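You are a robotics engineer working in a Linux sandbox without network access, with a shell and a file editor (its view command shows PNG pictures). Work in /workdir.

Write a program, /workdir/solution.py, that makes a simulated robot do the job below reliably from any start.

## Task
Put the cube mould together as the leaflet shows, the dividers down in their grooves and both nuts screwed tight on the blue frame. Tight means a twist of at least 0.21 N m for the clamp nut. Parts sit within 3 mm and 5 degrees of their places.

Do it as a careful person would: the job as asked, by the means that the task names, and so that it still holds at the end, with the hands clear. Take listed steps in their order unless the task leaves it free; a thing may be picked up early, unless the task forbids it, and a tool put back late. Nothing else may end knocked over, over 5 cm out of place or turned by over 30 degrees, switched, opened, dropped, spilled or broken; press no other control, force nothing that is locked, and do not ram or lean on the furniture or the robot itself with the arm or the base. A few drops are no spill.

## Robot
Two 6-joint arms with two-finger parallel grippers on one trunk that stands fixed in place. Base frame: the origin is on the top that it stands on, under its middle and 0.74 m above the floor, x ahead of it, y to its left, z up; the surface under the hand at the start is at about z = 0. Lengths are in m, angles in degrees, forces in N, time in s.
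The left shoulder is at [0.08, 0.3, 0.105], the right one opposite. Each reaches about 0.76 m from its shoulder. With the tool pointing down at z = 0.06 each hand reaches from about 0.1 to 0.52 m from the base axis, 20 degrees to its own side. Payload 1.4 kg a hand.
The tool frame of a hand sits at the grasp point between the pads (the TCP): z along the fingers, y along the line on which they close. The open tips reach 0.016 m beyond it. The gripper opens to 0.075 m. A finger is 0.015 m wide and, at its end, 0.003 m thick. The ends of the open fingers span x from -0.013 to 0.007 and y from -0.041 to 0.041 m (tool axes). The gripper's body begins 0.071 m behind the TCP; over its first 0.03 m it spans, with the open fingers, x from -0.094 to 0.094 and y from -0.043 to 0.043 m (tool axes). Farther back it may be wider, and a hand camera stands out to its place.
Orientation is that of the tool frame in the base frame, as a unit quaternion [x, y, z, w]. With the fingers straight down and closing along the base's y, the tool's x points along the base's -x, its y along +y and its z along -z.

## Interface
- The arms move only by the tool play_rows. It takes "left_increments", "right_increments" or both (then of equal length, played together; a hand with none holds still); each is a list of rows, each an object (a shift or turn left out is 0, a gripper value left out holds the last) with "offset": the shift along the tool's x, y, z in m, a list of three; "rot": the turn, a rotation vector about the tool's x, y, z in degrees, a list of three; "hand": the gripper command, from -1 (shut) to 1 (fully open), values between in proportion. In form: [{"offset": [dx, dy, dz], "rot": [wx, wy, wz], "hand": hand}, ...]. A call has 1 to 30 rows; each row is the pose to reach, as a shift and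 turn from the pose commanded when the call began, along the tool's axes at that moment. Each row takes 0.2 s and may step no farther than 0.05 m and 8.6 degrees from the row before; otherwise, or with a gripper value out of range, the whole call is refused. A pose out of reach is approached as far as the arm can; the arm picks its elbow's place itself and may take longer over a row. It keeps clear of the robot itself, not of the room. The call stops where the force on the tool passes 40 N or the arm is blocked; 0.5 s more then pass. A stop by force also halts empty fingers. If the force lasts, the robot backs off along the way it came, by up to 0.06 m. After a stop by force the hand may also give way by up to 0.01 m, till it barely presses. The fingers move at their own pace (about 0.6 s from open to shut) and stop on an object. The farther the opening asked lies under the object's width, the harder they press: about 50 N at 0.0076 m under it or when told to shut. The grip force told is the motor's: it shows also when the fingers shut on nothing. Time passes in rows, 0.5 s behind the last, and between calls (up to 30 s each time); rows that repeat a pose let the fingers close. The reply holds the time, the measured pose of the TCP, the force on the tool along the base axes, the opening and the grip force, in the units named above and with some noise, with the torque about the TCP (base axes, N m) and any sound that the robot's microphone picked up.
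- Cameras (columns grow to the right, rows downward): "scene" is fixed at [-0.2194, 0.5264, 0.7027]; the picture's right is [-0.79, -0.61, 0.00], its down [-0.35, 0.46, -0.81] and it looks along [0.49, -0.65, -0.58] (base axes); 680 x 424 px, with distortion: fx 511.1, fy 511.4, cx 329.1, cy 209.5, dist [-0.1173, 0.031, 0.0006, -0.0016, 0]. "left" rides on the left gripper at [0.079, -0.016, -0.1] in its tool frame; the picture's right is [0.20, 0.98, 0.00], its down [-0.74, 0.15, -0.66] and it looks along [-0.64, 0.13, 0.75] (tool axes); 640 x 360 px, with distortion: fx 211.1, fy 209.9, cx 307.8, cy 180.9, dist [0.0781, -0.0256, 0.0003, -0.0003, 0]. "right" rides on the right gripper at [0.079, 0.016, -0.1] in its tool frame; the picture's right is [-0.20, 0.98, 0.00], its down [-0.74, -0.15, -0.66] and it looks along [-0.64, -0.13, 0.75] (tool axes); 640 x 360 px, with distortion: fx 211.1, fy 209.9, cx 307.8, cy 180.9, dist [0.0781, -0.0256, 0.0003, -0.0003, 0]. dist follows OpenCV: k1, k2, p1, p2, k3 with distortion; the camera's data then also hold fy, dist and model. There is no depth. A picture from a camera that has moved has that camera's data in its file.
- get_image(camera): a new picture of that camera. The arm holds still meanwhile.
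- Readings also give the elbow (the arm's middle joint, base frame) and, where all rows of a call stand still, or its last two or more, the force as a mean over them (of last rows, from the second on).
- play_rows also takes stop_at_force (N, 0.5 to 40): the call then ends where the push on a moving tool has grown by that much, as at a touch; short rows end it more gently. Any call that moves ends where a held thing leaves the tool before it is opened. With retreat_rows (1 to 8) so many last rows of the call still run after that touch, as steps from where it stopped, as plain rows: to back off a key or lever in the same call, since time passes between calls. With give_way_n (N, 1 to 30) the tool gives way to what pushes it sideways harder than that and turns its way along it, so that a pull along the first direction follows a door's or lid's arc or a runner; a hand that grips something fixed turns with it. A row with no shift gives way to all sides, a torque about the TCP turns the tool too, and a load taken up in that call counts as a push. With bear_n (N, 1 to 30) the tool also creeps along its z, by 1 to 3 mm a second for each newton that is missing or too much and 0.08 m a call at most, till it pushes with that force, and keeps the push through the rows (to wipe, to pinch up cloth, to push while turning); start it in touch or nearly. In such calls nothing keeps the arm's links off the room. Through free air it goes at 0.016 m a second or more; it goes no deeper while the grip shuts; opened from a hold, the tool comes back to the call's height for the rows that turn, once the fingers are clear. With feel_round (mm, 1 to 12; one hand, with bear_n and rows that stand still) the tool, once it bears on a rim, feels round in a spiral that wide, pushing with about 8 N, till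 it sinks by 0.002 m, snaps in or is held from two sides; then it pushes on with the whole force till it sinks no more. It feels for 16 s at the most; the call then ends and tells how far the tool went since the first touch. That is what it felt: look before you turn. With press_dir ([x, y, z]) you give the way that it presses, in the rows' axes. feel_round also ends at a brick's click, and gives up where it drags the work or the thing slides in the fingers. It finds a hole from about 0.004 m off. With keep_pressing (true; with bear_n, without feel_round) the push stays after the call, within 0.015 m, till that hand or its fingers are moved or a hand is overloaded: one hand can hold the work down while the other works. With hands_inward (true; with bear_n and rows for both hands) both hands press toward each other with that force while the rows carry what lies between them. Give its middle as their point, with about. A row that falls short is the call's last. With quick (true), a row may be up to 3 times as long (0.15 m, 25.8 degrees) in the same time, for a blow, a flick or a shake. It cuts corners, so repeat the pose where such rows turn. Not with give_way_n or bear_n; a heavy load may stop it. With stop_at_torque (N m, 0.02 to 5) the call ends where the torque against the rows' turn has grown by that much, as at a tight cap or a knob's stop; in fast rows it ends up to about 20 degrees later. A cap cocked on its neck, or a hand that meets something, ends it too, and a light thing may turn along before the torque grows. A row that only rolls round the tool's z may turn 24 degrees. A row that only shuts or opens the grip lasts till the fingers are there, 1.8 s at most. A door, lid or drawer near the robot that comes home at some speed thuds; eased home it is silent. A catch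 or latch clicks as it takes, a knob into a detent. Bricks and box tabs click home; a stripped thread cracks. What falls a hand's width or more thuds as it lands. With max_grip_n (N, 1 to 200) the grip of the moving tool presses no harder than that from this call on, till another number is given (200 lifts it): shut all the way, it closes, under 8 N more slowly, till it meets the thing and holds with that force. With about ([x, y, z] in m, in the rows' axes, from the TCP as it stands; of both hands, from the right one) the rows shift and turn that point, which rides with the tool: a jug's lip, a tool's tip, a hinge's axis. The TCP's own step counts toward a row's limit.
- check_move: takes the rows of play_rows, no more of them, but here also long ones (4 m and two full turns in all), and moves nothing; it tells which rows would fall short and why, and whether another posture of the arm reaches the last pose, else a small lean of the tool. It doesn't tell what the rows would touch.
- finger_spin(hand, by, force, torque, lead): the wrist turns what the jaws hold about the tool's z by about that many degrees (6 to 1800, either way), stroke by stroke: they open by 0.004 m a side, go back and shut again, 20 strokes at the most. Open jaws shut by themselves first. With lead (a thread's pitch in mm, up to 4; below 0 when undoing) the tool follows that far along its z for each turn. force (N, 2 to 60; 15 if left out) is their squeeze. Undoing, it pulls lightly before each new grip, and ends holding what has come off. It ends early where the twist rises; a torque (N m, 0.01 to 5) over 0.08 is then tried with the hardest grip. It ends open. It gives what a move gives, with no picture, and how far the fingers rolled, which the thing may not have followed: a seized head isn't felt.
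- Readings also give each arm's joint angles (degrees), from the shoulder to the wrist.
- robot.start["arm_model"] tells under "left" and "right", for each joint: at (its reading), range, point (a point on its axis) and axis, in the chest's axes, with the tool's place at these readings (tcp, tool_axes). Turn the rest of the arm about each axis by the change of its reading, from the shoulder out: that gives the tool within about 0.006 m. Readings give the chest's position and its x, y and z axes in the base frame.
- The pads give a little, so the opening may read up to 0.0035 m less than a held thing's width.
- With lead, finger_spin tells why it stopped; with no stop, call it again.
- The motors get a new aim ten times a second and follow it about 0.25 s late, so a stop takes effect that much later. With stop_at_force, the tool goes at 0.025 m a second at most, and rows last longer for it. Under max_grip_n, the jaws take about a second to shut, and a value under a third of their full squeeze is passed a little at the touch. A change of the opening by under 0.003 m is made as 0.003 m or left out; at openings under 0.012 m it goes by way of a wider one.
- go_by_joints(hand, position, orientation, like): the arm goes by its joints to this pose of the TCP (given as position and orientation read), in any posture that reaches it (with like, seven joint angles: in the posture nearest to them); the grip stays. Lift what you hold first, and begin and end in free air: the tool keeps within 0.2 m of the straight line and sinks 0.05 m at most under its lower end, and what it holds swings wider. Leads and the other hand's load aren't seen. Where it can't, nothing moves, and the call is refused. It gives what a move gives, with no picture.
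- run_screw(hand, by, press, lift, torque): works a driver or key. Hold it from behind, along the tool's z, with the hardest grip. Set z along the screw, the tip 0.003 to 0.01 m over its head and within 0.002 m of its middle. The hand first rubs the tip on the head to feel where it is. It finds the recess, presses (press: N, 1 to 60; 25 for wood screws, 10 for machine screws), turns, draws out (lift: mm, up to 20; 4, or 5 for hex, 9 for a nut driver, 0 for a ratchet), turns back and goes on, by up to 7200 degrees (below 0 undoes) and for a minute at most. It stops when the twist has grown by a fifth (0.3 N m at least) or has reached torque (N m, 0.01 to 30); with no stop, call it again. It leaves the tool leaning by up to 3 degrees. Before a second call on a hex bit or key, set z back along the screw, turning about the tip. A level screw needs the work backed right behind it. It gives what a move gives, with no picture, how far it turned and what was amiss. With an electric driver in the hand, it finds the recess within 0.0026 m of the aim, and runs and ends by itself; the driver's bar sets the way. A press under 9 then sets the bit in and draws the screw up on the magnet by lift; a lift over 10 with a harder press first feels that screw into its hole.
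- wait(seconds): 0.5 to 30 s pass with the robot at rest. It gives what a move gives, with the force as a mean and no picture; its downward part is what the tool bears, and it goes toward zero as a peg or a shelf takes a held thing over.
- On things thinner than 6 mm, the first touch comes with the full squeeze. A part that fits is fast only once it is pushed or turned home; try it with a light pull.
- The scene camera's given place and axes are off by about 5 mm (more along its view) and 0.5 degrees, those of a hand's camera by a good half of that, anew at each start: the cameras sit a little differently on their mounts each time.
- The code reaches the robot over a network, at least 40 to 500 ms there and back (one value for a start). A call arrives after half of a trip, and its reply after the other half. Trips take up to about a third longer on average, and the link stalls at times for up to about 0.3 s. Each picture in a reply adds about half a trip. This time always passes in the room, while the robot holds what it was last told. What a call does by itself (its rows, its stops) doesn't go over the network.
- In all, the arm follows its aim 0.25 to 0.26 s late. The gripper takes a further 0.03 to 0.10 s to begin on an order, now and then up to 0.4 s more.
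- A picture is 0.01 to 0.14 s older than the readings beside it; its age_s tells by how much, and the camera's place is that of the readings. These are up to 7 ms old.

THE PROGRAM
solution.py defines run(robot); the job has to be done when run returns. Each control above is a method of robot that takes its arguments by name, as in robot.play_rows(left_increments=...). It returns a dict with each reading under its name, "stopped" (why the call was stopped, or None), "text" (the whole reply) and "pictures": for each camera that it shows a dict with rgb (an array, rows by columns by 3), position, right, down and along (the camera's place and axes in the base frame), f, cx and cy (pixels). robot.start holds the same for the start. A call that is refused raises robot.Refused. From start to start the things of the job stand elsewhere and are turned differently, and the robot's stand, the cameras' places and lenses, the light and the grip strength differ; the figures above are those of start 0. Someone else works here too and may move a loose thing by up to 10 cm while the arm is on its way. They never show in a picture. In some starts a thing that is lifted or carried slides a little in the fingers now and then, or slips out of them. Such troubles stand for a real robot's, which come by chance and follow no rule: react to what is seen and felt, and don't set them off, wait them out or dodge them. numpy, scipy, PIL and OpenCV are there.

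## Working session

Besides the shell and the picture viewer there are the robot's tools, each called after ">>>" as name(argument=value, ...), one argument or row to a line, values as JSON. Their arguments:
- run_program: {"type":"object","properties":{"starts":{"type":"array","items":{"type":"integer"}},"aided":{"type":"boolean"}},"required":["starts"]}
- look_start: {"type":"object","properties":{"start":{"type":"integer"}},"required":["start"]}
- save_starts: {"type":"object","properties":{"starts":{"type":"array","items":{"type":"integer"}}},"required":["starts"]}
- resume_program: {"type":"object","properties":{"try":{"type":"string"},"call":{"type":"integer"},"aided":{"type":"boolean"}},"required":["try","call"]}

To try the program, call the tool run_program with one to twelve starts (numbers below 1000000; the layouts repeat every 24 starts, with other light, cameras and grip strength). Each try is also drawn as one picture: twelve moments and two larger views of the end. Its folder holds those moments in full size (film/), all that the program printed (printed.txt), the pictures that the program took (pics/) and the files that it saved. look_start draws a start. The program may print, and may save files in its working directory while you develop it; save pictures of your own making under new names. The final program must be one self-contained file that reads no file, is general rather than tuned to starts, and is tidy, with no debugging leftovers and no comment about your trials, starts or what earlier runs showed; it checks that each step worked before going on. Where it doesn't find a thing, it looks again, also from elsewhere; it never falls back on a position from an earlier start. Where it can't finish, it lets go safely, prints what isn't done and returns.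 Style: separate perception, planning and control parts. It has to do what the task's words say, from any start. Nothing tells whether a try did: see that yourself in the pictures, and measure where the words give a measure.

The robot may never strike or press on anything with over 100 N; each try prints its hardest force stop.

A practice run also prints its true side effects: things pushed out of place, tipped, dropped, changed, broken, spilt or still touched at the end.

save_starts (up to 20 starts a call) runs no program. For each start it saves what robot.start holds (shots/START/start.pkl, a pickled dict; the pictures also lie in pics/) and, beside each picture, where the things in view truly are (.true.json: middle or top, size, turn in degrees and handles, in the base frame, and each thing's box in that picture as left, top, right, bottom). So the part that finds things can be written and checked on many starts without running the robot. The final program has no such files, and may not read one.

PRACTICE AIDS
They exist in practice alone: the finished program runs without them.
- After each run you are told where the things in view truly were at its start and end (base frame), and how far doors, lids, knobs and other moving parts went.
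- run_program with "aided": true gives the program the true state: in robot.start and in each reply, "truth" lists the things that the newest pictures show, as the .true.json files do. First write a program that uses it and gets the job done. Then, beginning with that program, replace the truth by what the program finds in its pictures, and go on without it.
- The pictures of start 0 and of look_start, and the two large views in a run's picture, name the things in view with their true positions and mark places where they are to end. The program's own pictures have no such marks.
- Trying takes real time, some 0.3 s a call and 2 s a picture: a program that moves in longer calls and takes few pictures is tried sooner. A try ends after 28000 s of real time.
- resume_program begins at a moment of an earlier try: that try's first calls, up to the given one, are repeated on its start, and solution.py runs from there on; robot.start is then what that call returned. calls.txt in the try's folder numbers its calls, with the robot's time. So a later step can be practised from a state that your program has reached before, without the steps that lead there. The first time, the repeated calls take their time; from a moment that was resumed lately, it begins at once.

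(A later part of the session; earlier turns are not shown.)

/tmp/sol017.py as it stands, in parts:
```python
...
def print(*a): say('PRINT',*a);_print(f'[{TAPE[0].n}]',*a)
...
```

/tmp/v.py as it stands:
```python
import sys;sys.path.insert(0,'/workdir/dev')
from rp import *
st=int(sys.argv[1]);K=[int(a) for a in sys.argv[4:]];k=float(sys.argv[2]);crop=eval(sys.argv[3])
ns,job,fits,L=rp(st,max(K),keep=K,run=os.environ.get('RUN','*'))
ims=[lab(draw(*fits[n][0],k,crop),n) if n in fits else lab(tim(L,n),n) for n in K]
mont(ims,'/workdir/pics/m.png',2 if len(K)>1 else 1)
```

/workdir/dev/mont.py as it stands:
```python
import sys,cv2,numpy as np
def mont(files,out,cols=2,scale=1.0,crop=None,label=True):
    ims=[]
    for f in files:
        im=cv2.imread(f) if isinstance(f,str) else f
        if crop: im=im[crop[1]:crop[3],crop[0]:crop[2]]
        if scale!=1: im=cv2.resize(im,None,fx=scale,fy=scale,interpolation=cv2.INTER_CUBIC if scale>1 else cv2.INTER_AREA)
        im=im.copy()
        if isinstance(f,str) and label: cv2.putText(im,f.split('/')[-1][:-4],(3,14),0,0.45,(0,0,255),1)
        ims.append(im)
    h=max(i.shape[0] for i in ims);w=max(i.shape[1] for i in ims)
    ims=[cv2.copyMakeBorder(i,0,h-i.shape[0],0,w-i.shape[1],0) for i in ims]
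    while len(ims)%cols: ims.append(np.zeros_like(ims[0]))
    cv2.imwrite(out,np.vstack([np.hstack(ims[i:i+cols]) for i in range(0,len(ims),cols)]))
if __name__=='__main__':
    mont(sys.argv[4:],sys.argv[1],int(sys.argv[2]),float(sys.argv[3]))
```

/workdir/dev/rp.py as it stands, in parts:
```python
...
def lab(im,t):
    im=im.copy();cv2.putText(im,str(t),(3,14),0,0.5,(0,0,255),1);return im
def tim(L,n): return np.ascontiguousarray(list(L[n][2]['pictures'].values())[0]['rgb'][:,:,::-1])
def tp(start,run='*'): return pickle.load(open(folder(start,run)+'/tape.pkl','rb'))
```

View /workdir/pics/m.png

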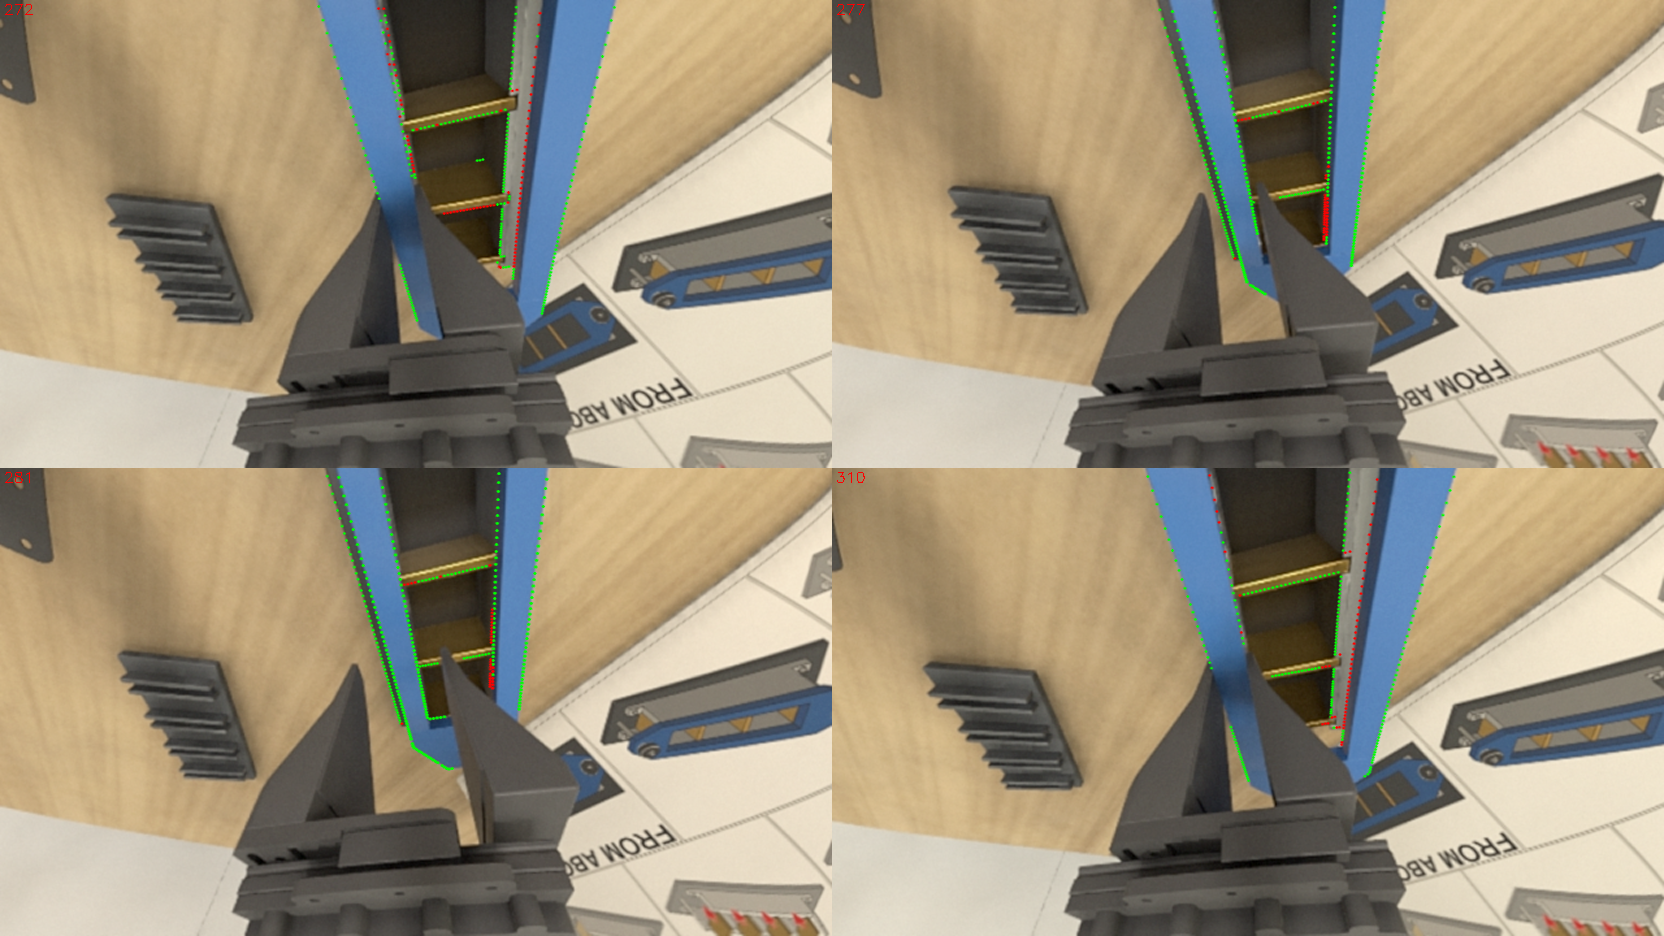

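```bash
cd /workdir && cat > /tmp/l.sh <<'EOF'
#!/bin/bash
d=$(ls -d /workdir/runs/${RUN:-*}_start$1 | tail -1)
awk -F'[][]' -v a=$2 -v b=$3 '$2>=a && $2<=b' $d/log.txt | sed -E 's/check_base/cb/;s/divider/d/g;s/wall/w/g;s/ (d|w|nut|base|frame):0\/0//g;s/ +/ /g;s/\[ /[/g' | cut -c1-${W:-170}
EOF
chmod +x /tmp/l.sh; /tmp/l.sh 50 40 125 | head -60; echo ...;  /tmp/l.sh 50 165 310
```

```text
[41] spot left holder (0.178,0.048,-0.000,48) [0.6 4.2 -0. -0. 0. 0.3]
[43] spot left w (0.712,0.229,-0.000,154) [2.5 2.1 -0. -0. 0. 0.1]
[43] spot left nut False False 
[45] spot left nut (0.591,0.326,-0.000,23) [-1. 0. -0. 0. -0. 14.7]
[47] spot left nut (0.334,0.383,-0.000,9) [-1.5 -0.9 -0. 0. -0. -6.4]
[49] spot left w (0.500,0.545,0.000,-174) [-0.6 -0.4 0. 0. -0. 0.2]
[49] take_up w left lean 18 at [2.85 -0. 36.07] cost 0.8 -> base (0.000,-0.033,0.012,180)
[51] spot left w (0.499,0.542,-0.000,-175) [0.8 3.1 -0. 0. 0. -0.5]
[57] take_up gap 0.0157 sag [3.31 2.28 9.8 ] F [0.6 1.5 -3.3] M [-0.04 0.01 -0.02]
[59] cb w:93/112 base:102/102 [-0.9 0.3 0.2 0.1 -0.2 -0.3]
[64] cb w:96/109 base:92/92 [-0.8 0.3 0.3 0.1 -0.1 -0.2]
[66] work_in True depth [3.14 2.85] miss [0. -0.7 2.5 0.1 0.1 0.2] F [-0.3 0.1 -3.5]
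[67] cb w:92/109 base:93/93 [-0.9 0.4 0.6 0.2 -0.2 -0.1]
[68] press_down miss [-0.4 0.8 -0.6 0.3 0.4 -0. ] F [-1.3 -0.1 4.8]
[72] cb w:147/152 base:91/91 w:147/152 [0.3 0.3 -0.1 0.3 -0.5 0. ]
[72] cb base:90/90 w:148/154 
[72] put_in w [-0.1 -0. 0.1 -0. 0.2 0.1]
[72] take_up w left lean 48 at [17.01 -0. 34.77] cost 7.3 -> table (0.355,0.069,0.000,-149)
[74] spot left w (0.714,0.229,-0.000,153) [-0.4 -1.2 0. 0. -0. -0.2]
[79] take_up gap 0.0157 sag [11.11 -0.31 23.06] F [-3. -1.1 -4.6] M [0.03 0.01 -0.03]
[82] cb w:23/27 base:50/69 w:44/62 [-2.1 0.2 -1.2 -0.2 0.6 -0. ]
[86] press_down miss [-1.3 1.2 0.6 0.3 0.8 -0.2] F [-1.8 -0.8 6. ]
[90] spot left w (0.355,0.067,0.000,-150) [2.5 -0.2 0. -0. -0. -0. ]
[90] take_up w left lean 0 at [-3. 0. 37.] cost 0.0 -> base (0.000,0.033,0.012,0)
[93] spot left w (0.353,0.070,0.000,-150) [-0.1 -2.9 0. 0. -0. -0.3]
[99] take_up gap 0.0157 sag [3.51 -2.26 10.61] F [-0.1 -0.8 -5.4] M [-0.01 -0.03 -0.01]
[102] cb w:76/90 w:166/167 [0.9 0.2 3.3 -0.2 -0.8 0.2]
[107] cb w:76/90 w:169/170 [0.5 0.3 3.3 -0.3 -1.7 0.4]
[110] work_in True depth [3.58 3.84] miss [1. 0.8 1.8 0.2 -0.1 0.1] F [-0.6 0.6 -3. ]
[111] cb w:82/90 w:161/162 [0.2 0.2 2.7 -0.4 -2.9 0.6]
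[112] press_down miss [3. -0.7 -0.2 0.2 -1.4 -0.4] F [0.4 -0.4 3.3]
[115] work_in False depth [-0.39 4.6 ] miss [2. -0.7 13. -0.8 -1.4 -0.2] F [-0.4 1.6 3.2]
[118] cb w:76/91 w:175/177 [-0. 0.1 2.3 -0.6 -4.6 1. ]
[123] cb w:77/90 w:168/168 [0. 0.1 2. -0.6 -5. 1. ]
...
[165] cb w:75/89 w:172/174 [0. 0. 1.9 -0.8 -5.3 1. ]
[165] PRINT Trouble: the w does not go into its place
[168] cb w:76/90 w:172/172 [-0. -0.1 1.4 -1. -5.8 1.1]
[173] cb w:77/90 w:173/173 [-0.1 -0.1 1.6 -0.9 -6.1 1.2]
[177] work_in True depth [1.54 2.59] miss [3. -1.6 3.4 -0.2 -0.3 -0. ] F [4.9 0.4 6. ]
[178] cb w:81/88 base:27/27 w:152/153 [0.1 -0.1 1.1 -0.9 -6.8 1.2]
[179] press_down miss [5.3 -1.5 9. -0.9 -1.4 0.1] F [5.8 1. 11.5]
[182] work_in False depth [-11.44 -2.99] miss [4.9 -1.5 16. -1.6 -2.3 0. ] F [-0.3 1.9 10.8]
[185] cb w:81/90 w:177/178 [-0.5 0.1 1.4 -0.8 -4.2 1.2]
[190] cb w:82/90 w:171/172 [-0.4 0.1 1.5 -0.7 -4.2 1.2]
[198] work_in False depth [-0.62 -9.11] miss [-5.2 1.5 10.4 0.3 2.2 -0.1] F [-0.6 0.6 0.6]
[201] cb w:74/86 w:175/175 [0.6 0. 2.1 -0.3 -8.3 0.8]
[206] cb w:78/85 w:158/158 [0.9 0. 2.1 0. -8.1 0.6]
[210] work_in True depth [7.83 8.77] miss [1.6 -0.3 -2.8 0. -0.3 -0.2] F [1.7 0. -3.7]
[211] cb w:78/84 base:25/25 w:141/141 [0.7 0. 2.5 0.4 -8.1 0.6]
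[212] press_down miss [0.9 -0.1 -0.1 -0.6 -0.4 -0.2] F [4.5 -0.1 3.4]
[216] cb w:159/174 base:59/59 w:152/152 w:159/174 [-0.2 0.1 0.1 -0.4 -0. 0.3]
[216] cb base:59/59 w:152/152 w:159/174 
[216] put_in w [-0.2 0.3 0. -0.1 -0. 0.2]
[216] take_up d left lean 6 at [-0. -2.98 47.69] cost 0.2 -> base (-0.028,0.000,0.012,0)
[218] spot left holder (0.185,0.043,0.000,-132) [1.3 -7.4 0. 0. 0.1 -179.9]
[218] PRINT Trouble: the holder is not where it was
[220] take_up d left lean 6 at [-0. -2.98 47.69] cost 0.2 -> base (-0.028,0.000,0.012,0)
[222] spot left holder (0.185,0.047,-0.000,48) [-3. -2.6 -0.1 0.1 0.1 -180. ]
[222] PRINT Trouble: the holder is not where it was
[224] take_up d left lean 6 at [-0. -2.98 47.69] cost 0.2 -> base (-0.028,0.000,0.012,0)
[226] spot left holder (0.184,0.045,-0.000,-131) [-3.1 -0.7 0. 0.1 0.1 -180. ]
[226] PRINT Trouble: the holder is not where it was
[228] take_up d left lean 6 at [-0. -2.98 47.69] cost 0.2 -> base (-0.028,0.000,0.012,0)
[230] spot left holder (0.185,0.044,-0.000,-131) [-0.4 0.7 -0. -0. -0. 0.2]
[235] take_up gap 0.0056 sag [0.48 -1.56 4.71] F [-2.3 2.3 -3.6] M [-0.02 -0.02 0.03]
[237] cb d:40/53 base:103/103 w:192/200 w:233/242 [1. 0. -0.5 0.3 -2.9 0. ]
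[241] cb d:35/52 base:95/95 w:181/195 w:230/238 [0.9 0. 0.1 0.4 -3. 0.1]
[243] work_in True depth [3.49] miss [-0.8 1.3 1.3 0.2 0.3 -0.2] F [0.1 0.7 -1.1]
[245] work_in True depth [4.25 9.39] miss [-0.9 2.9 1.4 1.2 0.1 -0.1] F [0.6 0.7 -1.6]
[247] cb d:29/32 base:111/111 w:179/187 w:231/239 [0.4 -0. -1. 0.4 -4.8 0. ]
[248] press_down miss [-0.9 3.2 2.1 1.4 0.6 0.2] F [1.5 -0.9 6.5]
[251] work_in False depth [-0.73 0.91] miss [-2. 2.8 12.4 1.7 1.2 -0.1] F [0.3 0.2 6. ]
[254] cb d:42/54 base:116/117 w:187/194 w:233/236 [1.5 -0.1 -0.4 0.2 -0.6 0.2]
[257] cb d:48/52 base:128/128 w:194/201 w:232/238 [1.1 -0.1 -0.8 0.5 -2.9 0.1]
[259] work_in True depth [3.03] miss [0.8 0.3 1.9 0.1 -0. 0.5] F [0.7 0.1 -0.1]
[261] work_in True depth [11.15 5.8 ] miss [-0.3 -0.9 -0.2 -1.3 0.2 0.4] F [1.9 -1.1 -0.9]
[263] cb d:29/34 base:113/115 w:175/181 w:233/240 [0.9 -0.1 -2.3 0.7 -5.2 0.1]
[264] press_down miss [-0.2 3.6 3.6 0.9 0.3 0.2] F [1.9 0.1 6.4]
[267] work_in False depth [-2.53 -1.17] miss [-1.1 3.1 13.9 1.4 1. -0.1] F [0.6 -1.2 6.3]
[270] cb d:36/59 base:118/118 w:195/201 w:227/230 [2.5 -0.1 0.2 0.8 5.8 -1. ]
[274] cb d:27/59 base:77/77 w:194/205 w:224/231 [1.9 0.1 0.1 0.9 3.8 -1.1]
[274] PRINT Trouble: the d does not lie in the hand as it did
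[277] cb d:37/52 base:80/80 w:200/208 w:225/227 [1.9 -0. -2.2 0.7 -2.9 -0.5]
[280] cb d:31/51 base:84/84 w:190/201 w:224/227 [1.7 0.1 -1.2 0.7 -3.2 -0.4]
[283] work_in True depth [3.3] miss [-0.2 0.5 1.7 0.5 0.2 -0. ] F [1.1 -1. -0.4]
[285] work_in True depth [2.25 7.66] miss [-0.4 2. 3.3 1.5 0.3 -0. ] F [-1.4 -0.2 -1.4]
[287] cb d:28/33 base:105/106 w:180/185 w:228/233 [1.6 0.1 -1.5 0.7 -6.6 -0.4]
[288] press_down miss [-0.7 3.2 3.3 2. 0.5 0.1] F [-1.1 -0.6 3.4]
[291] work_in False depth [-2.31 -0.44] miss [-1.2 2.6 15.2 1.9 1. -0.1] F [1.2 -0.4 5.2]
[294] cb d:41/52 base:113/113 w:190/194 w:224/230 [1.3 0. 0. 0.6 -2.3 0.1]
[299] cb d:35/54 base:83/83 w:197/202 w:226/228 [1.1 0.2 1. 1. -0.8 -0.2]
[302] work_in True depth [3.45] miss [0.2 0.7 1.4 0.3 0. -0.1] F [1.3 -0.5 -0.9]
[304] work_in True depth [2.38 7.59] miss [-0.3 1.6 3.3 1.3 0.1 -0.3] F [-1.2 0.4 -1.6]
[306] cb d:26/33 base:94/94 w:181/186 w:229/235 [0.8 0.3 0.1 0.9 -6. -0.2]
[307] press_down miss [-0.9 3.1 1.7 2. 0.6 -0.2] F [0.4 0. 2.2]
[310] work_in False depth [-0.38 1.44] miss [-1.3 2.3 14.1 1.9 0.8 -0.1] F [-0.3 -0.2 5.1]
```

```bash
cd /workdir && W=150 /tmp/l.sh 51 40 110 | grep -v work_in | head -40; echo ...;  W=150 /tmp/l.sh 51 190 200;  echo ...; W=150 /tmp/l.sh 51 255 300; echo 54; W=150 /tmp/l.sh 54 185 205
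```

```text
[42] spot right w (0.138,0.010,-0.000,-71) [-2.3 -3.9 0. 0. 0. -0. ]
[48] take_up gap 0.0158 sag [-0.43 0.01 8.91] F [-0.5 0.2 -5.2] M [0.01 -0.07 0. ]
[50] cb w:82/84 base:53/53 [-0.5 0.3 3.8 0.2 -1.4 -0.4]
[53] cb w:83/84 base:53/53 [-0.6 0.3 3.4 0.2 -2. -0.4]
[56] cb w:84/85 base:51/51 [-0.5 0.3 3.1 0.3 -2.2 -0.5]
[57] press_down miss [-0.9 -0.3 2.2 -0.1 0.7 0.2] F [2.4 0.2 6.6]
[63] cb w:82/83 base:54/54 [-0.8 0.3 3.7 0.4 -3.1 -0.6]
[66] cb w:83/84 base:52/52 [-0.8 0.3 3.5 0.5 -3.4 -0.6]
[70] cb w:82/83 base:50/50 [-0.7 0.3 3.1 0.5 -3.6 -0.6]
[71] press_down miss [-1.2 0.5 2.2 0.1 0.6 0.4] F [1.4 1.1 5.7]
[77] cb w:85/85 base:53/53 [-0.8 0.2 3.9 0.6 -4.5 -0.5]
[80] cb w:80/82 base:51/51 [-0.7 0.2 3.7 0.6 -4.7 -0.5]
[85] cb w:80/82 base:51/51 [-0.5 0.3 2.9 0.6 -5.4 -0.6]
[86] press_down miss [-1.2 -0.5 2.4 -0.1 0.7 0.5] F [-1.2 -0.4 5.5]
[92] cb w:77/82 base:53/53 [-0.7 0.3 3.7 0.7 -6.8 -0.6]
[95] cb w:78/82 base:52/52 [-0.8 0.2 3.5 0.7 -7.1 -0.6]
[99] cb w:79/81 base:69/69 [-0.6 0.2 3.3 0.8 -7.3 -0.6]
[100] press_down miss [-1. 0.5 2.2 0.1 0.3 0.3] F [2.4 0.1 7. ]
[106] cb w:76/78 base:52/52 [-0.6 0.2 3.4 0.8 -9.2 -0.5]
[106] PRINT Trouble: the w does not go into its place
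[109] cb w:77/78 base:52/52 [-0.6 0.2 3.4 0.9 -9.1 -0.5]
...
[190] cb w:82/86 base:29/29 w:139/140 [-1.5 0.1 4.4 -0. -1.1 -0.2]
[191] press_down miss [1.5 0.5 -0.5 0.2 -0.9 0.1] F [3. 0.2 5.4]
[195] cb w:163/163 base:31/31 w:136/136 w:163/163 [0.1 0.2 -0.4 0.1 -0.1 -0.1]
[195] cb base:31/31 w:137/137 w:163/163 
[195] put_in w [-0. 0.1 -0.1 -0. -0. -0.2]
[195] take_up d right lean 6 at [-0. -2.98 47.69] cost 0.2 -> base (0.028,0.000,0.012,0)
[197] spot right holder (0.193,-0.528,-0.000,-67) [1. -6.3 -0.1 -0. 0.2 -179.8]
[197] PRINT Trouble: the holder is not where it was
[199] take_up d right lean 6 at [-0. -2.98 47.69] cost 0.2 -> base (0.084,0.000,0.012,0)
...
[258] take_up gap 0.0056 sag [1.11 -1.05 4.05] F [0.9 -0.1 -1.6] M [-0.06 0.02 -0.01]
[260] cb d:29/57 base:53/94 w:201/223 w:171/178 d:20/24 d:22/23 [0.6 0. 0.3 -0. 0.6 0.2]
[263] cb d:47/53 base:97/110 w:207/225 w:173/177 d:11/24 d:24/24 [0.3 -0. 1.4 0.1 -0.1 0.1]
[265] work_in True depth [4.23] miss [0.3 -0.7 0.6 -0. -0.1 -0.2] F [-0.5 -0.6 -1.2]
[267] work_in True depth [9.8 5.01] miss [0.3 -2. 1. -0.8 -0.2 -0.3] F [0.5 0. -0.3]
[269] cb d:25/36 base:36/87 w:195/217 w:151/162 d:18/23 d:22/23 [-0. 0. 1.5 0. -0.5 0.2]
[270] press_down miss [0.7 0.4 -0.9 0.1 -0.6 -0.4] F [-0.2 -0.7 4.8]
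[274] cb d:37/42 base:35/86 w:192/216 w:150/160 d:17/23 d:23/23 d:37/42 [2.8 -0.1 7.1 0.7 -3.1 0. ]
[274] PRINT Trouble: the d does not sit in its place
[276] take_up d right lean 6 at [-0. -2.98 47.69] cost 0.2 -> base (-0.028,0.000,0.012,0)
[279] cb d:37/46 base:90/91 w:161/164 w:196/203 d:17/23 d:16/24 d:37/46 [-0.9 1.1 3.8 -0.9 0.8 -1.4]
[285] take_up gap 0.0056 sag [-0.14 -0.57 2.07] F [0.7 -1.4 -1.7] M [0.05 -0.01 0.03]
[286] PRINT Trouble: the right arm was stopped: stopped in row 16 (right hand): the held thing left the tool; the commanded pose is now the measured o
[287] search ['d']
54
[186] cb d:29/35 base:101/121 w:181/187 w:231/243 [1.3 -0.2 -1.4 0.3 -1.2 0.4]
[187] press_down miss [-0.1 1.5 -0.3 0.6 0.4 0. ] F [-0.4 0.8 2.6]
[191] cb d:20/22 base:104/120 w:183/184 w:232/238 d:20/22 [-0. 0. 0.1 -1.9 -0.6 -1.1]
[191] cb base:106/120 w:183/185 w:232/237 d:21/23 
[191] put_in d [1. -0.1 0. 0.1 0.1 -0.7]
[191] take_up d right lean 6 at [-0. -2.98 47.69] cost 0.2 -> base (-0.084,0.000,0.012,0)
[193] spot right holder (0.190,-0.370,-0.000,66) [0. 1.8 0. 0. -0. -0.8]
[199] PRINT Trouble: the right arm was stopped: stopped in row 6 (right hand): the held thing left the tool; the commanded pose is now the measured on
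[201] search ['d']
```

View /workdir/runs/017_start51/film.png

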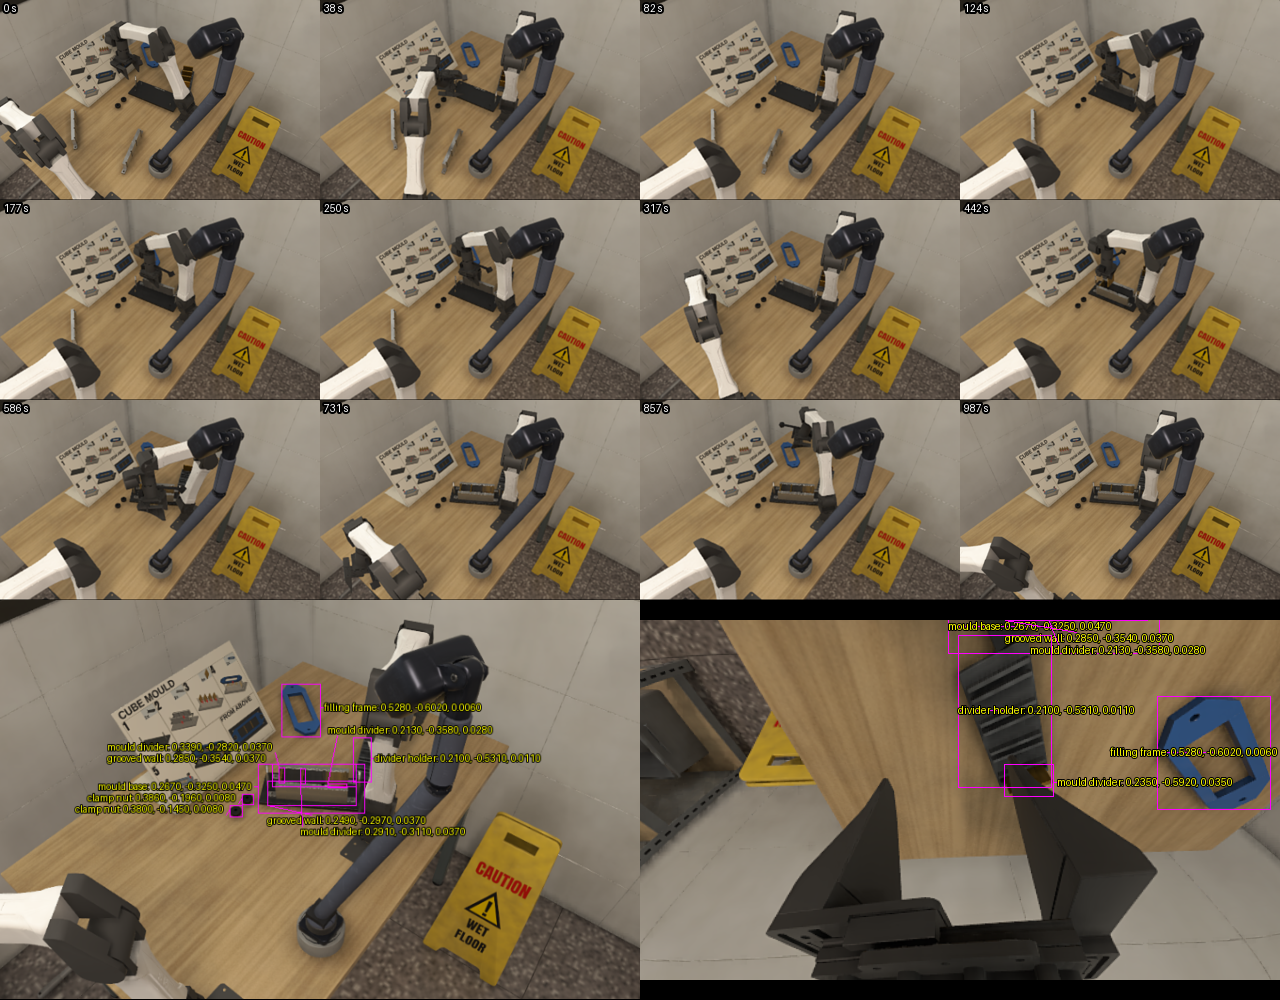

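```bash
cd /workdir && export OMP_NUM_THREADS=1 && sed -n '255,300p' runs/017_start51/calls.txt | cut -c1-100 | head -50 | awk '{printf "%s | ", $0; if (NR%3==0) print ""}'; python3 /tmp/v.py 51 1.2 None 260 274 279 290 292 294
```

```text
255 470.6 s play_rows | 256 471.6 s play_rows | 257 473.1 s play_rows | 
258 474.9 s play_rows | 259 478.4 s play_rows | 260 478.5 s get_image | 
261 480.4 s play_rows | 262 481.4 s play_rows | 263 481.4 s get_image | 
264 482.7 s play_rows | 265 484.6 s play_rows | 266 487.0 s play_rows | 
267 488.6 s play_rows | 268 490.4 s play_rows | 269 490.4 s get_image | 
270 493.4 s play_rows | 271 494.2 s play_rows | 272 495.8 s play_rows | 
273 497.6 s play_rows | 274 497.6 s get_image | 275 499.4 s play_rows | 
276 501.2 s play_rows | 277 508.0 s play_rows | 278 508.7 s play_rows | 
279 508.8 s get_image | 280 510.2 s play_rows | 281 511.2 s play_rows | 
282 512.8 s play_rows | 283 513.7 s play_rows | 284 515.3 s play_rows | 
285 517.1 s play_rows | 286 521.0 s play_rows | 287 522.5 s play_rows | 
288 523.5 s play_rows | 289 524.5 s play_rows | 290 527.9 s play_rows | 
291 528.0 s get_image | 292 531.0 s play_rows | 293 531.0 s get_image | 
294 532.9 s play_rows | 295 533.0 s get_image | 296 535.6 s play_rows | 
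297 535.7 s get_image | 298 538.6 s play_rows | 299 538.7 s get_image | 
300 541.4 s play_rows | /workdir/runs/017_start51/solution.py:949: RuntimeWarning: invalid value encountered in divide
  score *= np.maximum(total, 0) / sum(len(probes.points) for probes in part)
Traceback (most recent call last):
  File "/tmp/v.py", line 5, in <module>
    ims=[lab(draw(*fits[n][0],k,crop),n) if n in fits else lab(tim(L,n),n) for n in K]
                                                               ~~~^^^^^
  File "/workdir/dev/rp.py", line 53, in tim
    def tim(L,n): return np.ascontiguousarray(list(L[n][2]['pictures'].values())[0]['rgb'][:,:,::-1])
                                              ~~~~~~~~~~~~~~~~~~~~~~~~~~~~~~~~~~^^^
IndexError: list index out of range
```

View /workdir/pics/m.png

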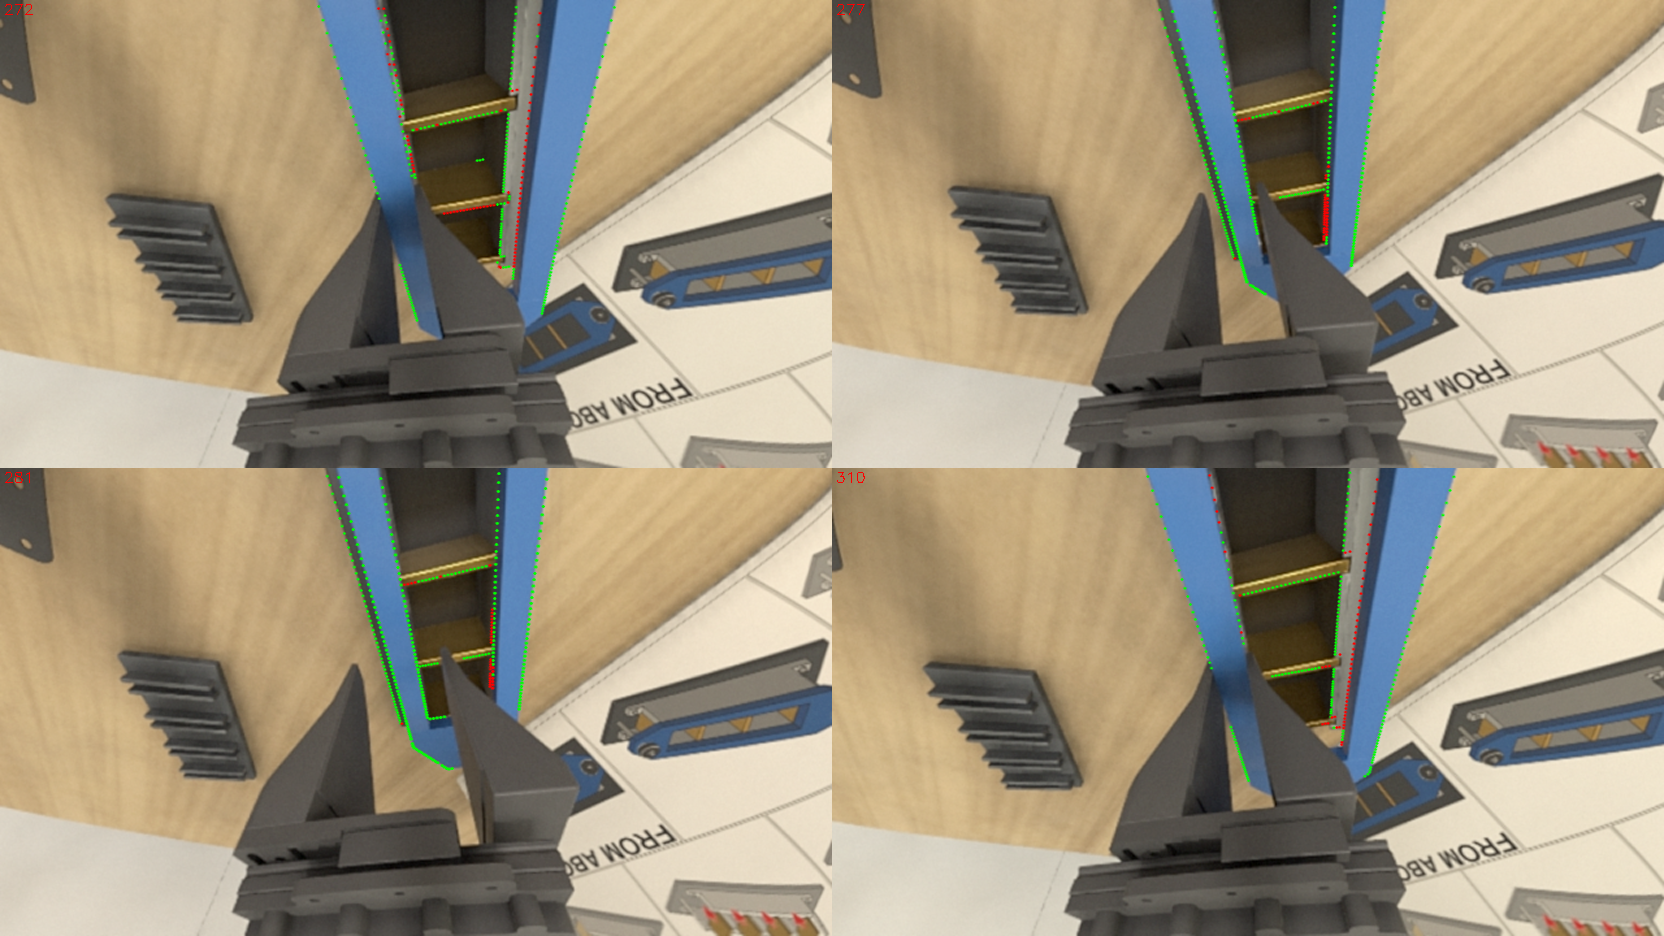

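```bash
cd /workdir && export OMP_NUM_THREADS=1 && python3 /tmp/v.py 51 1.1 None 260 274 279 291 293 297 2>&1 | tail -1
```

```text
  score *= np.maximum(total, 0) / sum(len(probes.points) for probes in part)
```

View /workdir/pics/m.png

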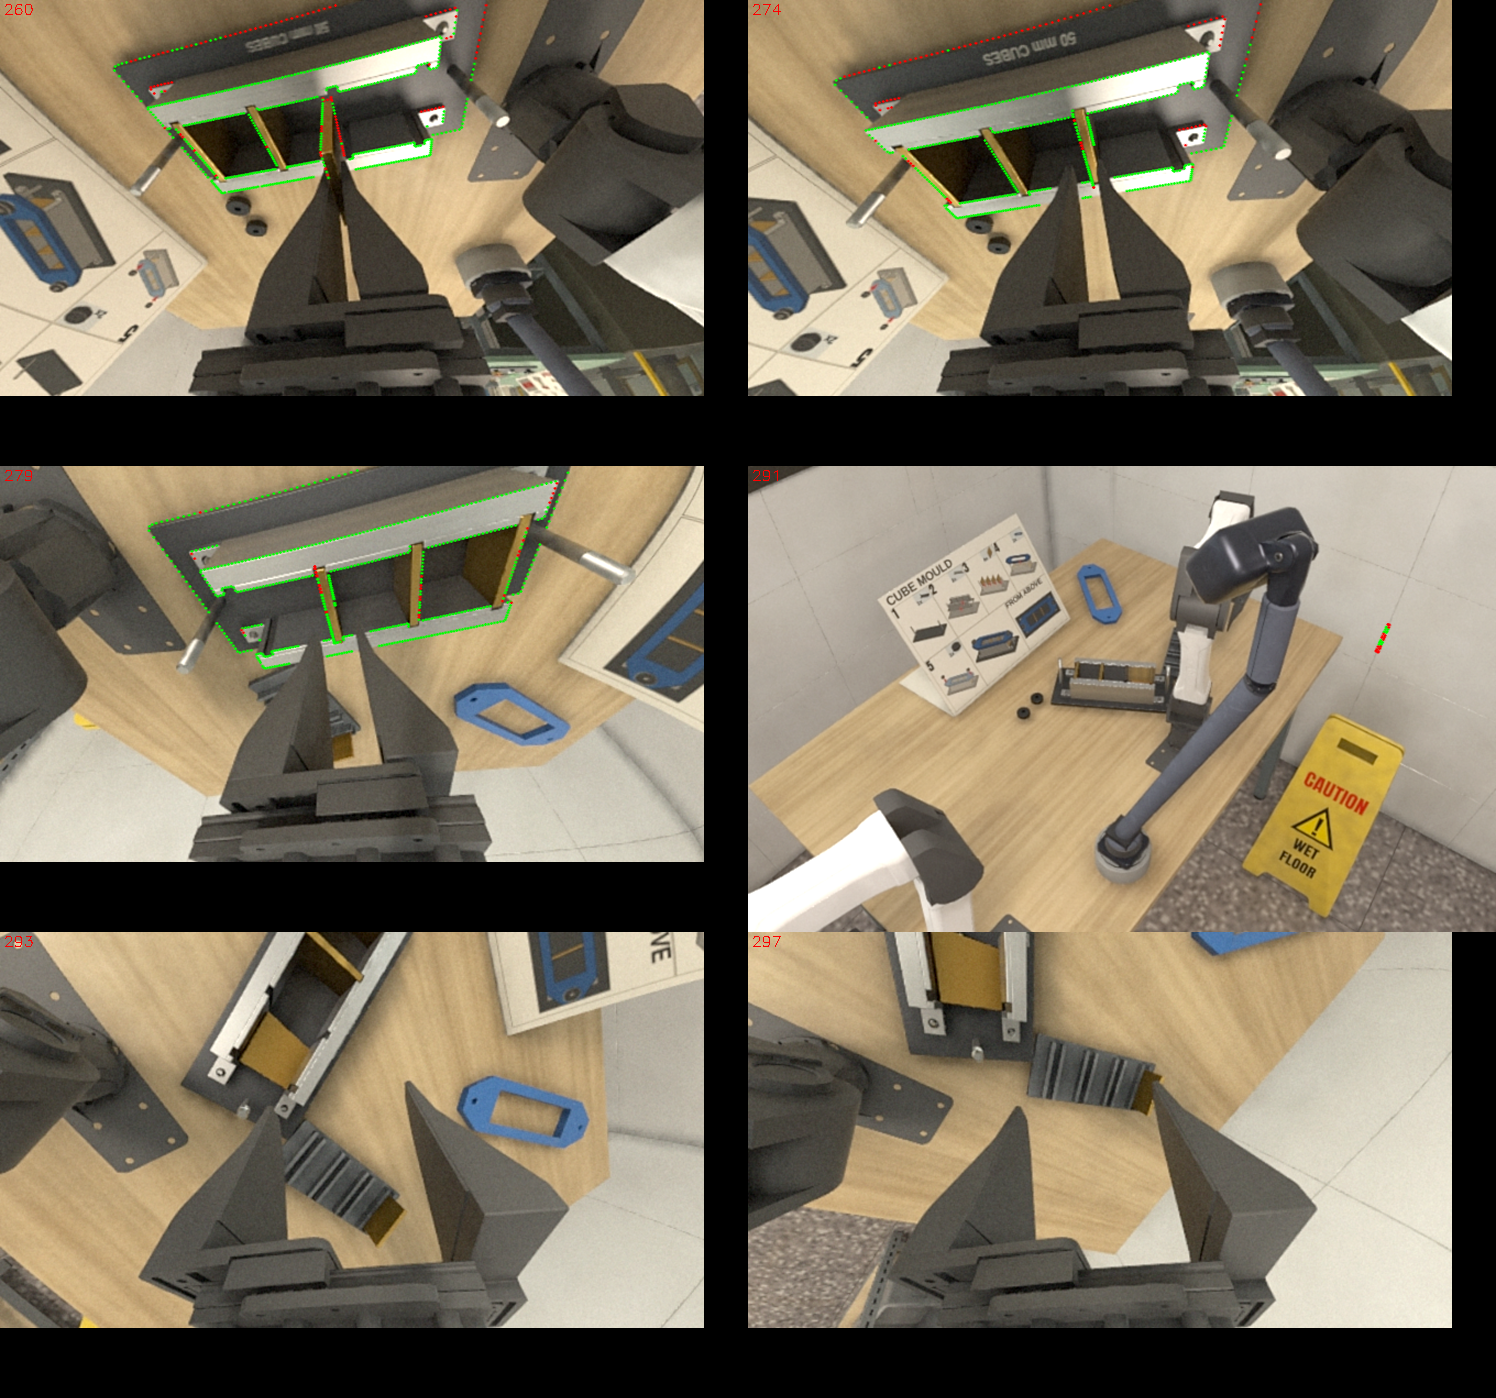

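```bash
cd /workdir && export OMP_NUM_THREADS=1 && cat > /tmp/t.py <<'EOF'
import sys;sys.path.insert(0,'/workdir/dev')
from rp import *
np.set_printoptions(precision=4,suppress=True,linewidth=200)
L=tp(int(sys.argv[1]),os.environ.get('RUN','*'))
for n in range(int(sys.argv[2]),int(sys.argv[3])+1):
    name,kw,r=L[n]
    if name=='get_image': print(n,'img',kw['camera']);continue
    s='left' if 'left_increments' in kw else 'right';rows=kw[s+'_increments']
    print(n,s[0],len(rows),np.array(rows[-1]['offset']).round(4),np.array(rows[-1]['rot']).round(0),round(rows[-1].get('hand',9),2),'pos',np.array(r[s+'_position']),'F',r[s+'_ft_force'],'gap',r[s+'_finger_gap'],r[s+'_finger_force'],r['stopped'] or '')
EOF
python3 /tmp/t.py 54 192 203; python3 - <<'EOF'
import sys;sys.path.insert(0,'/workdir/dev')
from rp import *
L=tp(54);print(L[199][2]['text'][:600]);print([n for n in range(195,215) if L[n][0]=='get_image'])
mont([lab(tim(L,n),n) for n in [193]+[n for n in range(200,215) if L[n][0]=='get_image'][:3]],'/workdir/pics/m.png',2)
EOF
W=150 /tmp/l.sh 55 150 380 | grep -v "work_in True" | tail -62
```

```text
192 r 12 [ 0.0771 -0.3178 -0.0288] [ 8. -3. 36.] -0.41 pos [ 0.2319 -0.3035  0.0987] F [1.0, 0.2, 0.9] gap 0.0217 0.0 
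193 img right
194 r 2 [0.0025 0.0001 0.005 ] [-0. -0.  1.] 9 pos [ 0.2303 -0.3036  0.093 ] F [0.6, -0.2, 0.1] gap 0.0217 0.0 
195 r 5 [ 0.0058 -0.0008  0.0356] [ 0.  0. -0.] 9 pos [ 0.2288 -0.3032  0.0584] F [0.0, 0.2, -0.1] gap 0.0217 0.0 
196 r 2 [ 0.0002 -0.0001  0.0016] [0. 0. 0.] 9 pos [ 0.2283 -0.3029  0.0552] F [2.9, 0.4, 1.5] gap 0.0217 0.1 
197 r 2 [-0.0006 -0.0001 -0.0009] [ 0. -0. -0.] 9 pos [ 0.2289 -0.3035  0.056 ] F [0.5, 0.9, -0.3] gap 0.0217 0.0 
198 r 4 [0. 0. 0.] [0. 0. 0.] -1.0 pos [ 0.2291 -0.3031  0.0561] F [-0.6, 0.0, 1.0] gap 0.0053 58.2 
199 r 6 [-0.0066  0.0011 -0.0415] [-0.  0. -0.] 9 pos [ 0.229  -0.3027  0.0961] F [-0.7, 0.3, -0.9] gap 0.0 44.5 stopped in row 6 (right hand): the held thing left the tool; the commanded pose is now the measured one
200 r 4 [0. 0. 0.] [0. 0. 0.] -0.68 pos [ 0.2289 -0.3028  0.0959] F [0.0, -0.2, -0.3] gap 0.0122 0.1 
201 r 6 [-0.0077  0.0008 -0.0492] [ 0. -0. -0.] 9 pos [ 0.2298 -0.3026  0.145 ] F [-0.8, 0.6, -0.7] gap 0.0122 0.1 
202 l 2 [-0.0009 -0.0004 -0.0001] [ 0. -0.  0.] 9 pos [0.1117 0.4927 0.185 ] F [-0.3, 0.0, -1.2] gap 0.0745 0.1 
203 r 2 [0.0002 0.0006 0.0009] [-0.  0.  0.] 9 pos [ 0.2298 -0.3025  0.1446] F [-0.3, 0.3, 0.3] gap 0.0122 0.1 
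clock: 400.1
left_position: [0.1114, 0.4925, 0.1851]
left_orientation: [-0.608, 0.793, 0.028, 0.035]
left_ft_force: [0.6, 0.9, 0.4]
left_moment: [-0.03, 0.01, 0.0]
left_finger_gap: 0.0745
left_finger_force: 0.0
left_joint angles: [-74.9, -9.3, 0.0, 98.7, 85.5, 90.1, 0.0]
left_elbow: [0.054, 0.2782, 0.3659]
right_position: [0.229, -0.3027, 0.0961]
right_orientation: [0.195, 0.978, -0.003, 0.07]
right_ft_force: [-0.7, 0.3, -0.9]
right_moment: [-0.01, 0.02, 0.01]
right_finger_gap: 0.0
right_finger_force: 44.5
right_joint angles: [-4.2, -21.0, 0.0, 127.3, 65.8, 91.3, 18.2]
right_elbow: [-0.014, -0
[205, 207, 209, 211, 213]
[152] take_up d right lean 6 at [-0. -2.98 47.69] cost 0.2 -> base (0.028,0.000,0.012,0)
[154] spot right holder (0.218,-0.318,0.000,77) [-0.5 0.1 -0. 0. 0. -0.3]
[158] take_up gap 0.0055 sag [0.17 -0.78 3.25] F [-1.3 -1.4 -3.9] M [-0.08 -0.08 0.02]
[160] cb d:36/54 base:109/109 w:201/205 w:234/241 [1.9 -0.2 -0.9 0.1 -1.6 0.1]
[164] cb d:36/53 base:100/100 w:191/200 w:229/235 [2.2 -0.2 -0.6 -0.1 -2.5 0.1]
[174] work_in False depth [-3.23 0.84] miss [-1.1 0.4 9.8 0.2 1. -0.1] F [0.5 1.3 2.8]
[177] cb d:36/54 base:112/112 w:200/204 w:235/242 [1.9 -0.2 -0.9 -0.2 -1.4 0.1]
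[182] cb d:34/55 base:99/99 w:192/198 w:228/236 [2.3 -0.3 -1.3 -0. -2.3 0.2]
[190] cb d:24/36 base:114/114 w:183/187 w:231/237 [1.3 -0.1 -0.7 0. -2.1 0.3]
[191] press_down miss [-0.1 2.1 -0.4 0.4 0.1 0. ] F [1.4 1.9 3.9]
[195] cb d:20/23 base:114/114 w:181/185 w:222/228 d:20/23 [-0.1 0. 0.5 -0.2 -0.7 -0.1]
[195] cb base:114/114 w:181/186 w:223/230 d:19/23 
[195] put_in d [0.8 -0.4 0. 0. 0.1 -0.1]
[195] take_up d right lean 12 at [-0. -2.93 47.38] cost 0.5 -> base (0.084,0.000,0.012,0)
[197] spot right holder (0.216,-0.318,0.000,77) [-0.7 0.6 -0. 0. 0. 0. ]
[202] take_up gap 0.0055 sag [1. -0.31 3.58] F [-0.3 -0.1 -1.9] M [0.03 -0.02 0.02]
[204] cb d:45/58 base:111/112 w:197/199 w:232/237 d:18/22 [1.6 -0.1 -1.4 -0.2 -2.1 0.2]
[208] cb d:39/59 base:104/104 w:193/196 w:226/231 d:17/19 [1.9 -0.1 -1. -0.2 -3. 0.1]
[216] cb d:22/37 base:125/125 w:182/183 w:228/233 d:19/23 [1.2 0.1 -1.2 -0.3 -3.1 0.2]
[217] press_down miss [-0.4 2.1 1.2 0.8 0.3 -0. ] F [1.1 2. 4.2]
[221] cb d:22/22 base:122/122 w:185/187 w:225/228 d:21/22 d:22/22 [-0.1 -0. 0.7 0. -0.9 -0. ]
[221] cb base:123/124 w:185/187 w:225/228 d:21/22 d:21/23 
[221] put_in d [1. -0.4 0. 0. 0.2 0. ]
[221] take_up d right lean 0 at [-0. -3. 48.] cost 0.9 -> base (-0.084,0.000,0.012,0)
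[223] spot right holder (0.216,-0.317,0.000,77) [1.1 0.7 0.1 0. 0. -0. ]
[227] take_up gap 0.0055 sag [0.49 -0.04 3.08] F [-0.5 0. -1.6] M [0.03 -0.06 0. ]
[229] cb d:35/45 base:88/88 w:184/184 w:219/222 d:21/23 d:18/23 [-0.4 -0.3 2.2 0.9 -2. 0.3]
[232] cb d:29/45 base:70/70 w:179/180 w:209/215 d:23/23 d:20/23 [-1.2 -0.4 2.3 0.9 -1. 0.4]
[242] work_in False depth [-3.78 0.76] miss [-0.8 0.6 10.1 0.6 0.6 -0.3] F [0.7 0.7 5. ]
[245] cb d:32/45 base:94/94 w:180/180 w:222/225 d:22/23 d:23/23 [-1.7 -0.6 4. 0.8 -1.7 0.5]
[248] cb d:29/46 base:72/72 w:178/180 w:217/221 d:22/23 d:22/23 [-2.2 -0.8 4.4 0.8 -0.9 0.5]
[257] work_in False depth [-1.81 2.76] miss [-0.7 0.4 8.2 0.6 0.4 0.2] F [1.3 0.2 4.9]
[260] cb d:34/44 base:96/96 w:180/180 w:223/226 d:23/23 d:21/23 [-3. -1. 6.3 0.7 -1. 0.5]
[263] cb d:28/45 base:73/73 w:178/178 w:209/216 d:22/23 d:21/23 [-3.6 -1.1 6.1 0.7 -0. 0.5]
[270] cb d:26/34 base:86/87 w:174/175 w:211/216 d:22/23 d:20/23 [-4.3 -1.1 6.1 0.9 -0.3 0.4]
[271] press_down miss [-2. 19.3 23.3 5.4 1.6 0.1] F [3.7 -3.2 16.7]
[274] work_in False depth [-21.24 -12.91] miss [-2.2 19.6 29.1 8.5 1.7 -0.3] F [5.2 -2.7 16.3]
[277] cb d:34/54 base:110/110 w:170/171 w:207/211 d:22/23 d:17/23 [-2. -1.1 0.4 3. 11.6 0.3]
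[282] cb d:41/59 base:46/46 w:178/184 w:190/206 d:22/23 d:21/23 [-0.7 -0.6 -3.6 3.5 16. 0.8]
[290] cb d:32/41 base:48/48 w:171/179 w:190/210 d:23/23 d:21/23 [-0.1 -0.5 -6.8 4.3 11. 1.6]
[291] press_down miss [0.6 8.4 26. 4.2 1.1 -0.8] F [-5. -3. 20.3]
[294] work_in False depth [-23.28 -17.98] miss [0.1 8.4 35. 5.4 0.8 -0.6] F [-4.9 -3.6 20.6]
[297] cb d:46/58 base:55/56 w:177/181 w:206/214 d:22/23 d:17/23 [0.8 -0.1 -10.7 4.3 14.6 2.4]
[297] PRINT Trouble: the d does not go into its place
[300] cb d:48/58 base:76/76 w:184/187 w:198/208 d:21/23 d:20/23 [2.6 0.4 -14.6 4.4 14. 2.8]
[304] cb d:43/58 base:103/104 w:169/175 w:213/217 d:19/23 d:17/23 [3.5 0.7 -16.4 4.4 14. 2.9]
[311] cb d:40/50 base:45/66 w:46/174 w:180/202 d:22/23 d:14/23 [4. 1.1 -20.1 4.2 18. 3.3]
[314] cb d:48/58 base:54/54 w:178/186 w:200/209 d:23/23 d:23/23 [1.6 1.6 -22.5 4.4 21.7 3.3]
[319] cb d:44/60 base:19/28 w:115/179 w:190/207 d:22/22 d:20/22 [2.5 1.9 -23.3 4.5 21.8 3.1]
[327] spot right base False False 
[327] search ['base']
[375] spot right base (0.295,-0.061,-0.000,-95) 
[375] search []
[375] PRINT Trouble: the mould base is not where it was
[375] PRINT Trouble: no way was found to bring a d to its place
[375] PRINT Trouble: no way was found to bring a d to its place
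[375] PRINT Trouble: no way was found to bring a d to its place
[375] PRINT Trouble: no way was found to bring a d to its place
[375] PRINT Trouble: no way was found to bring a d to its place
[375] PRINT Trouble: no way was found to bring a d to its place
[375] PRINT Giving up: no way was found to bring a d to its place
[377] cb d:51/57 base:73/103 w:93/117 w:105/132 d:0/23 d:0/21 [5.9 1.9 -26.8 5. 15.4 4. ]
```

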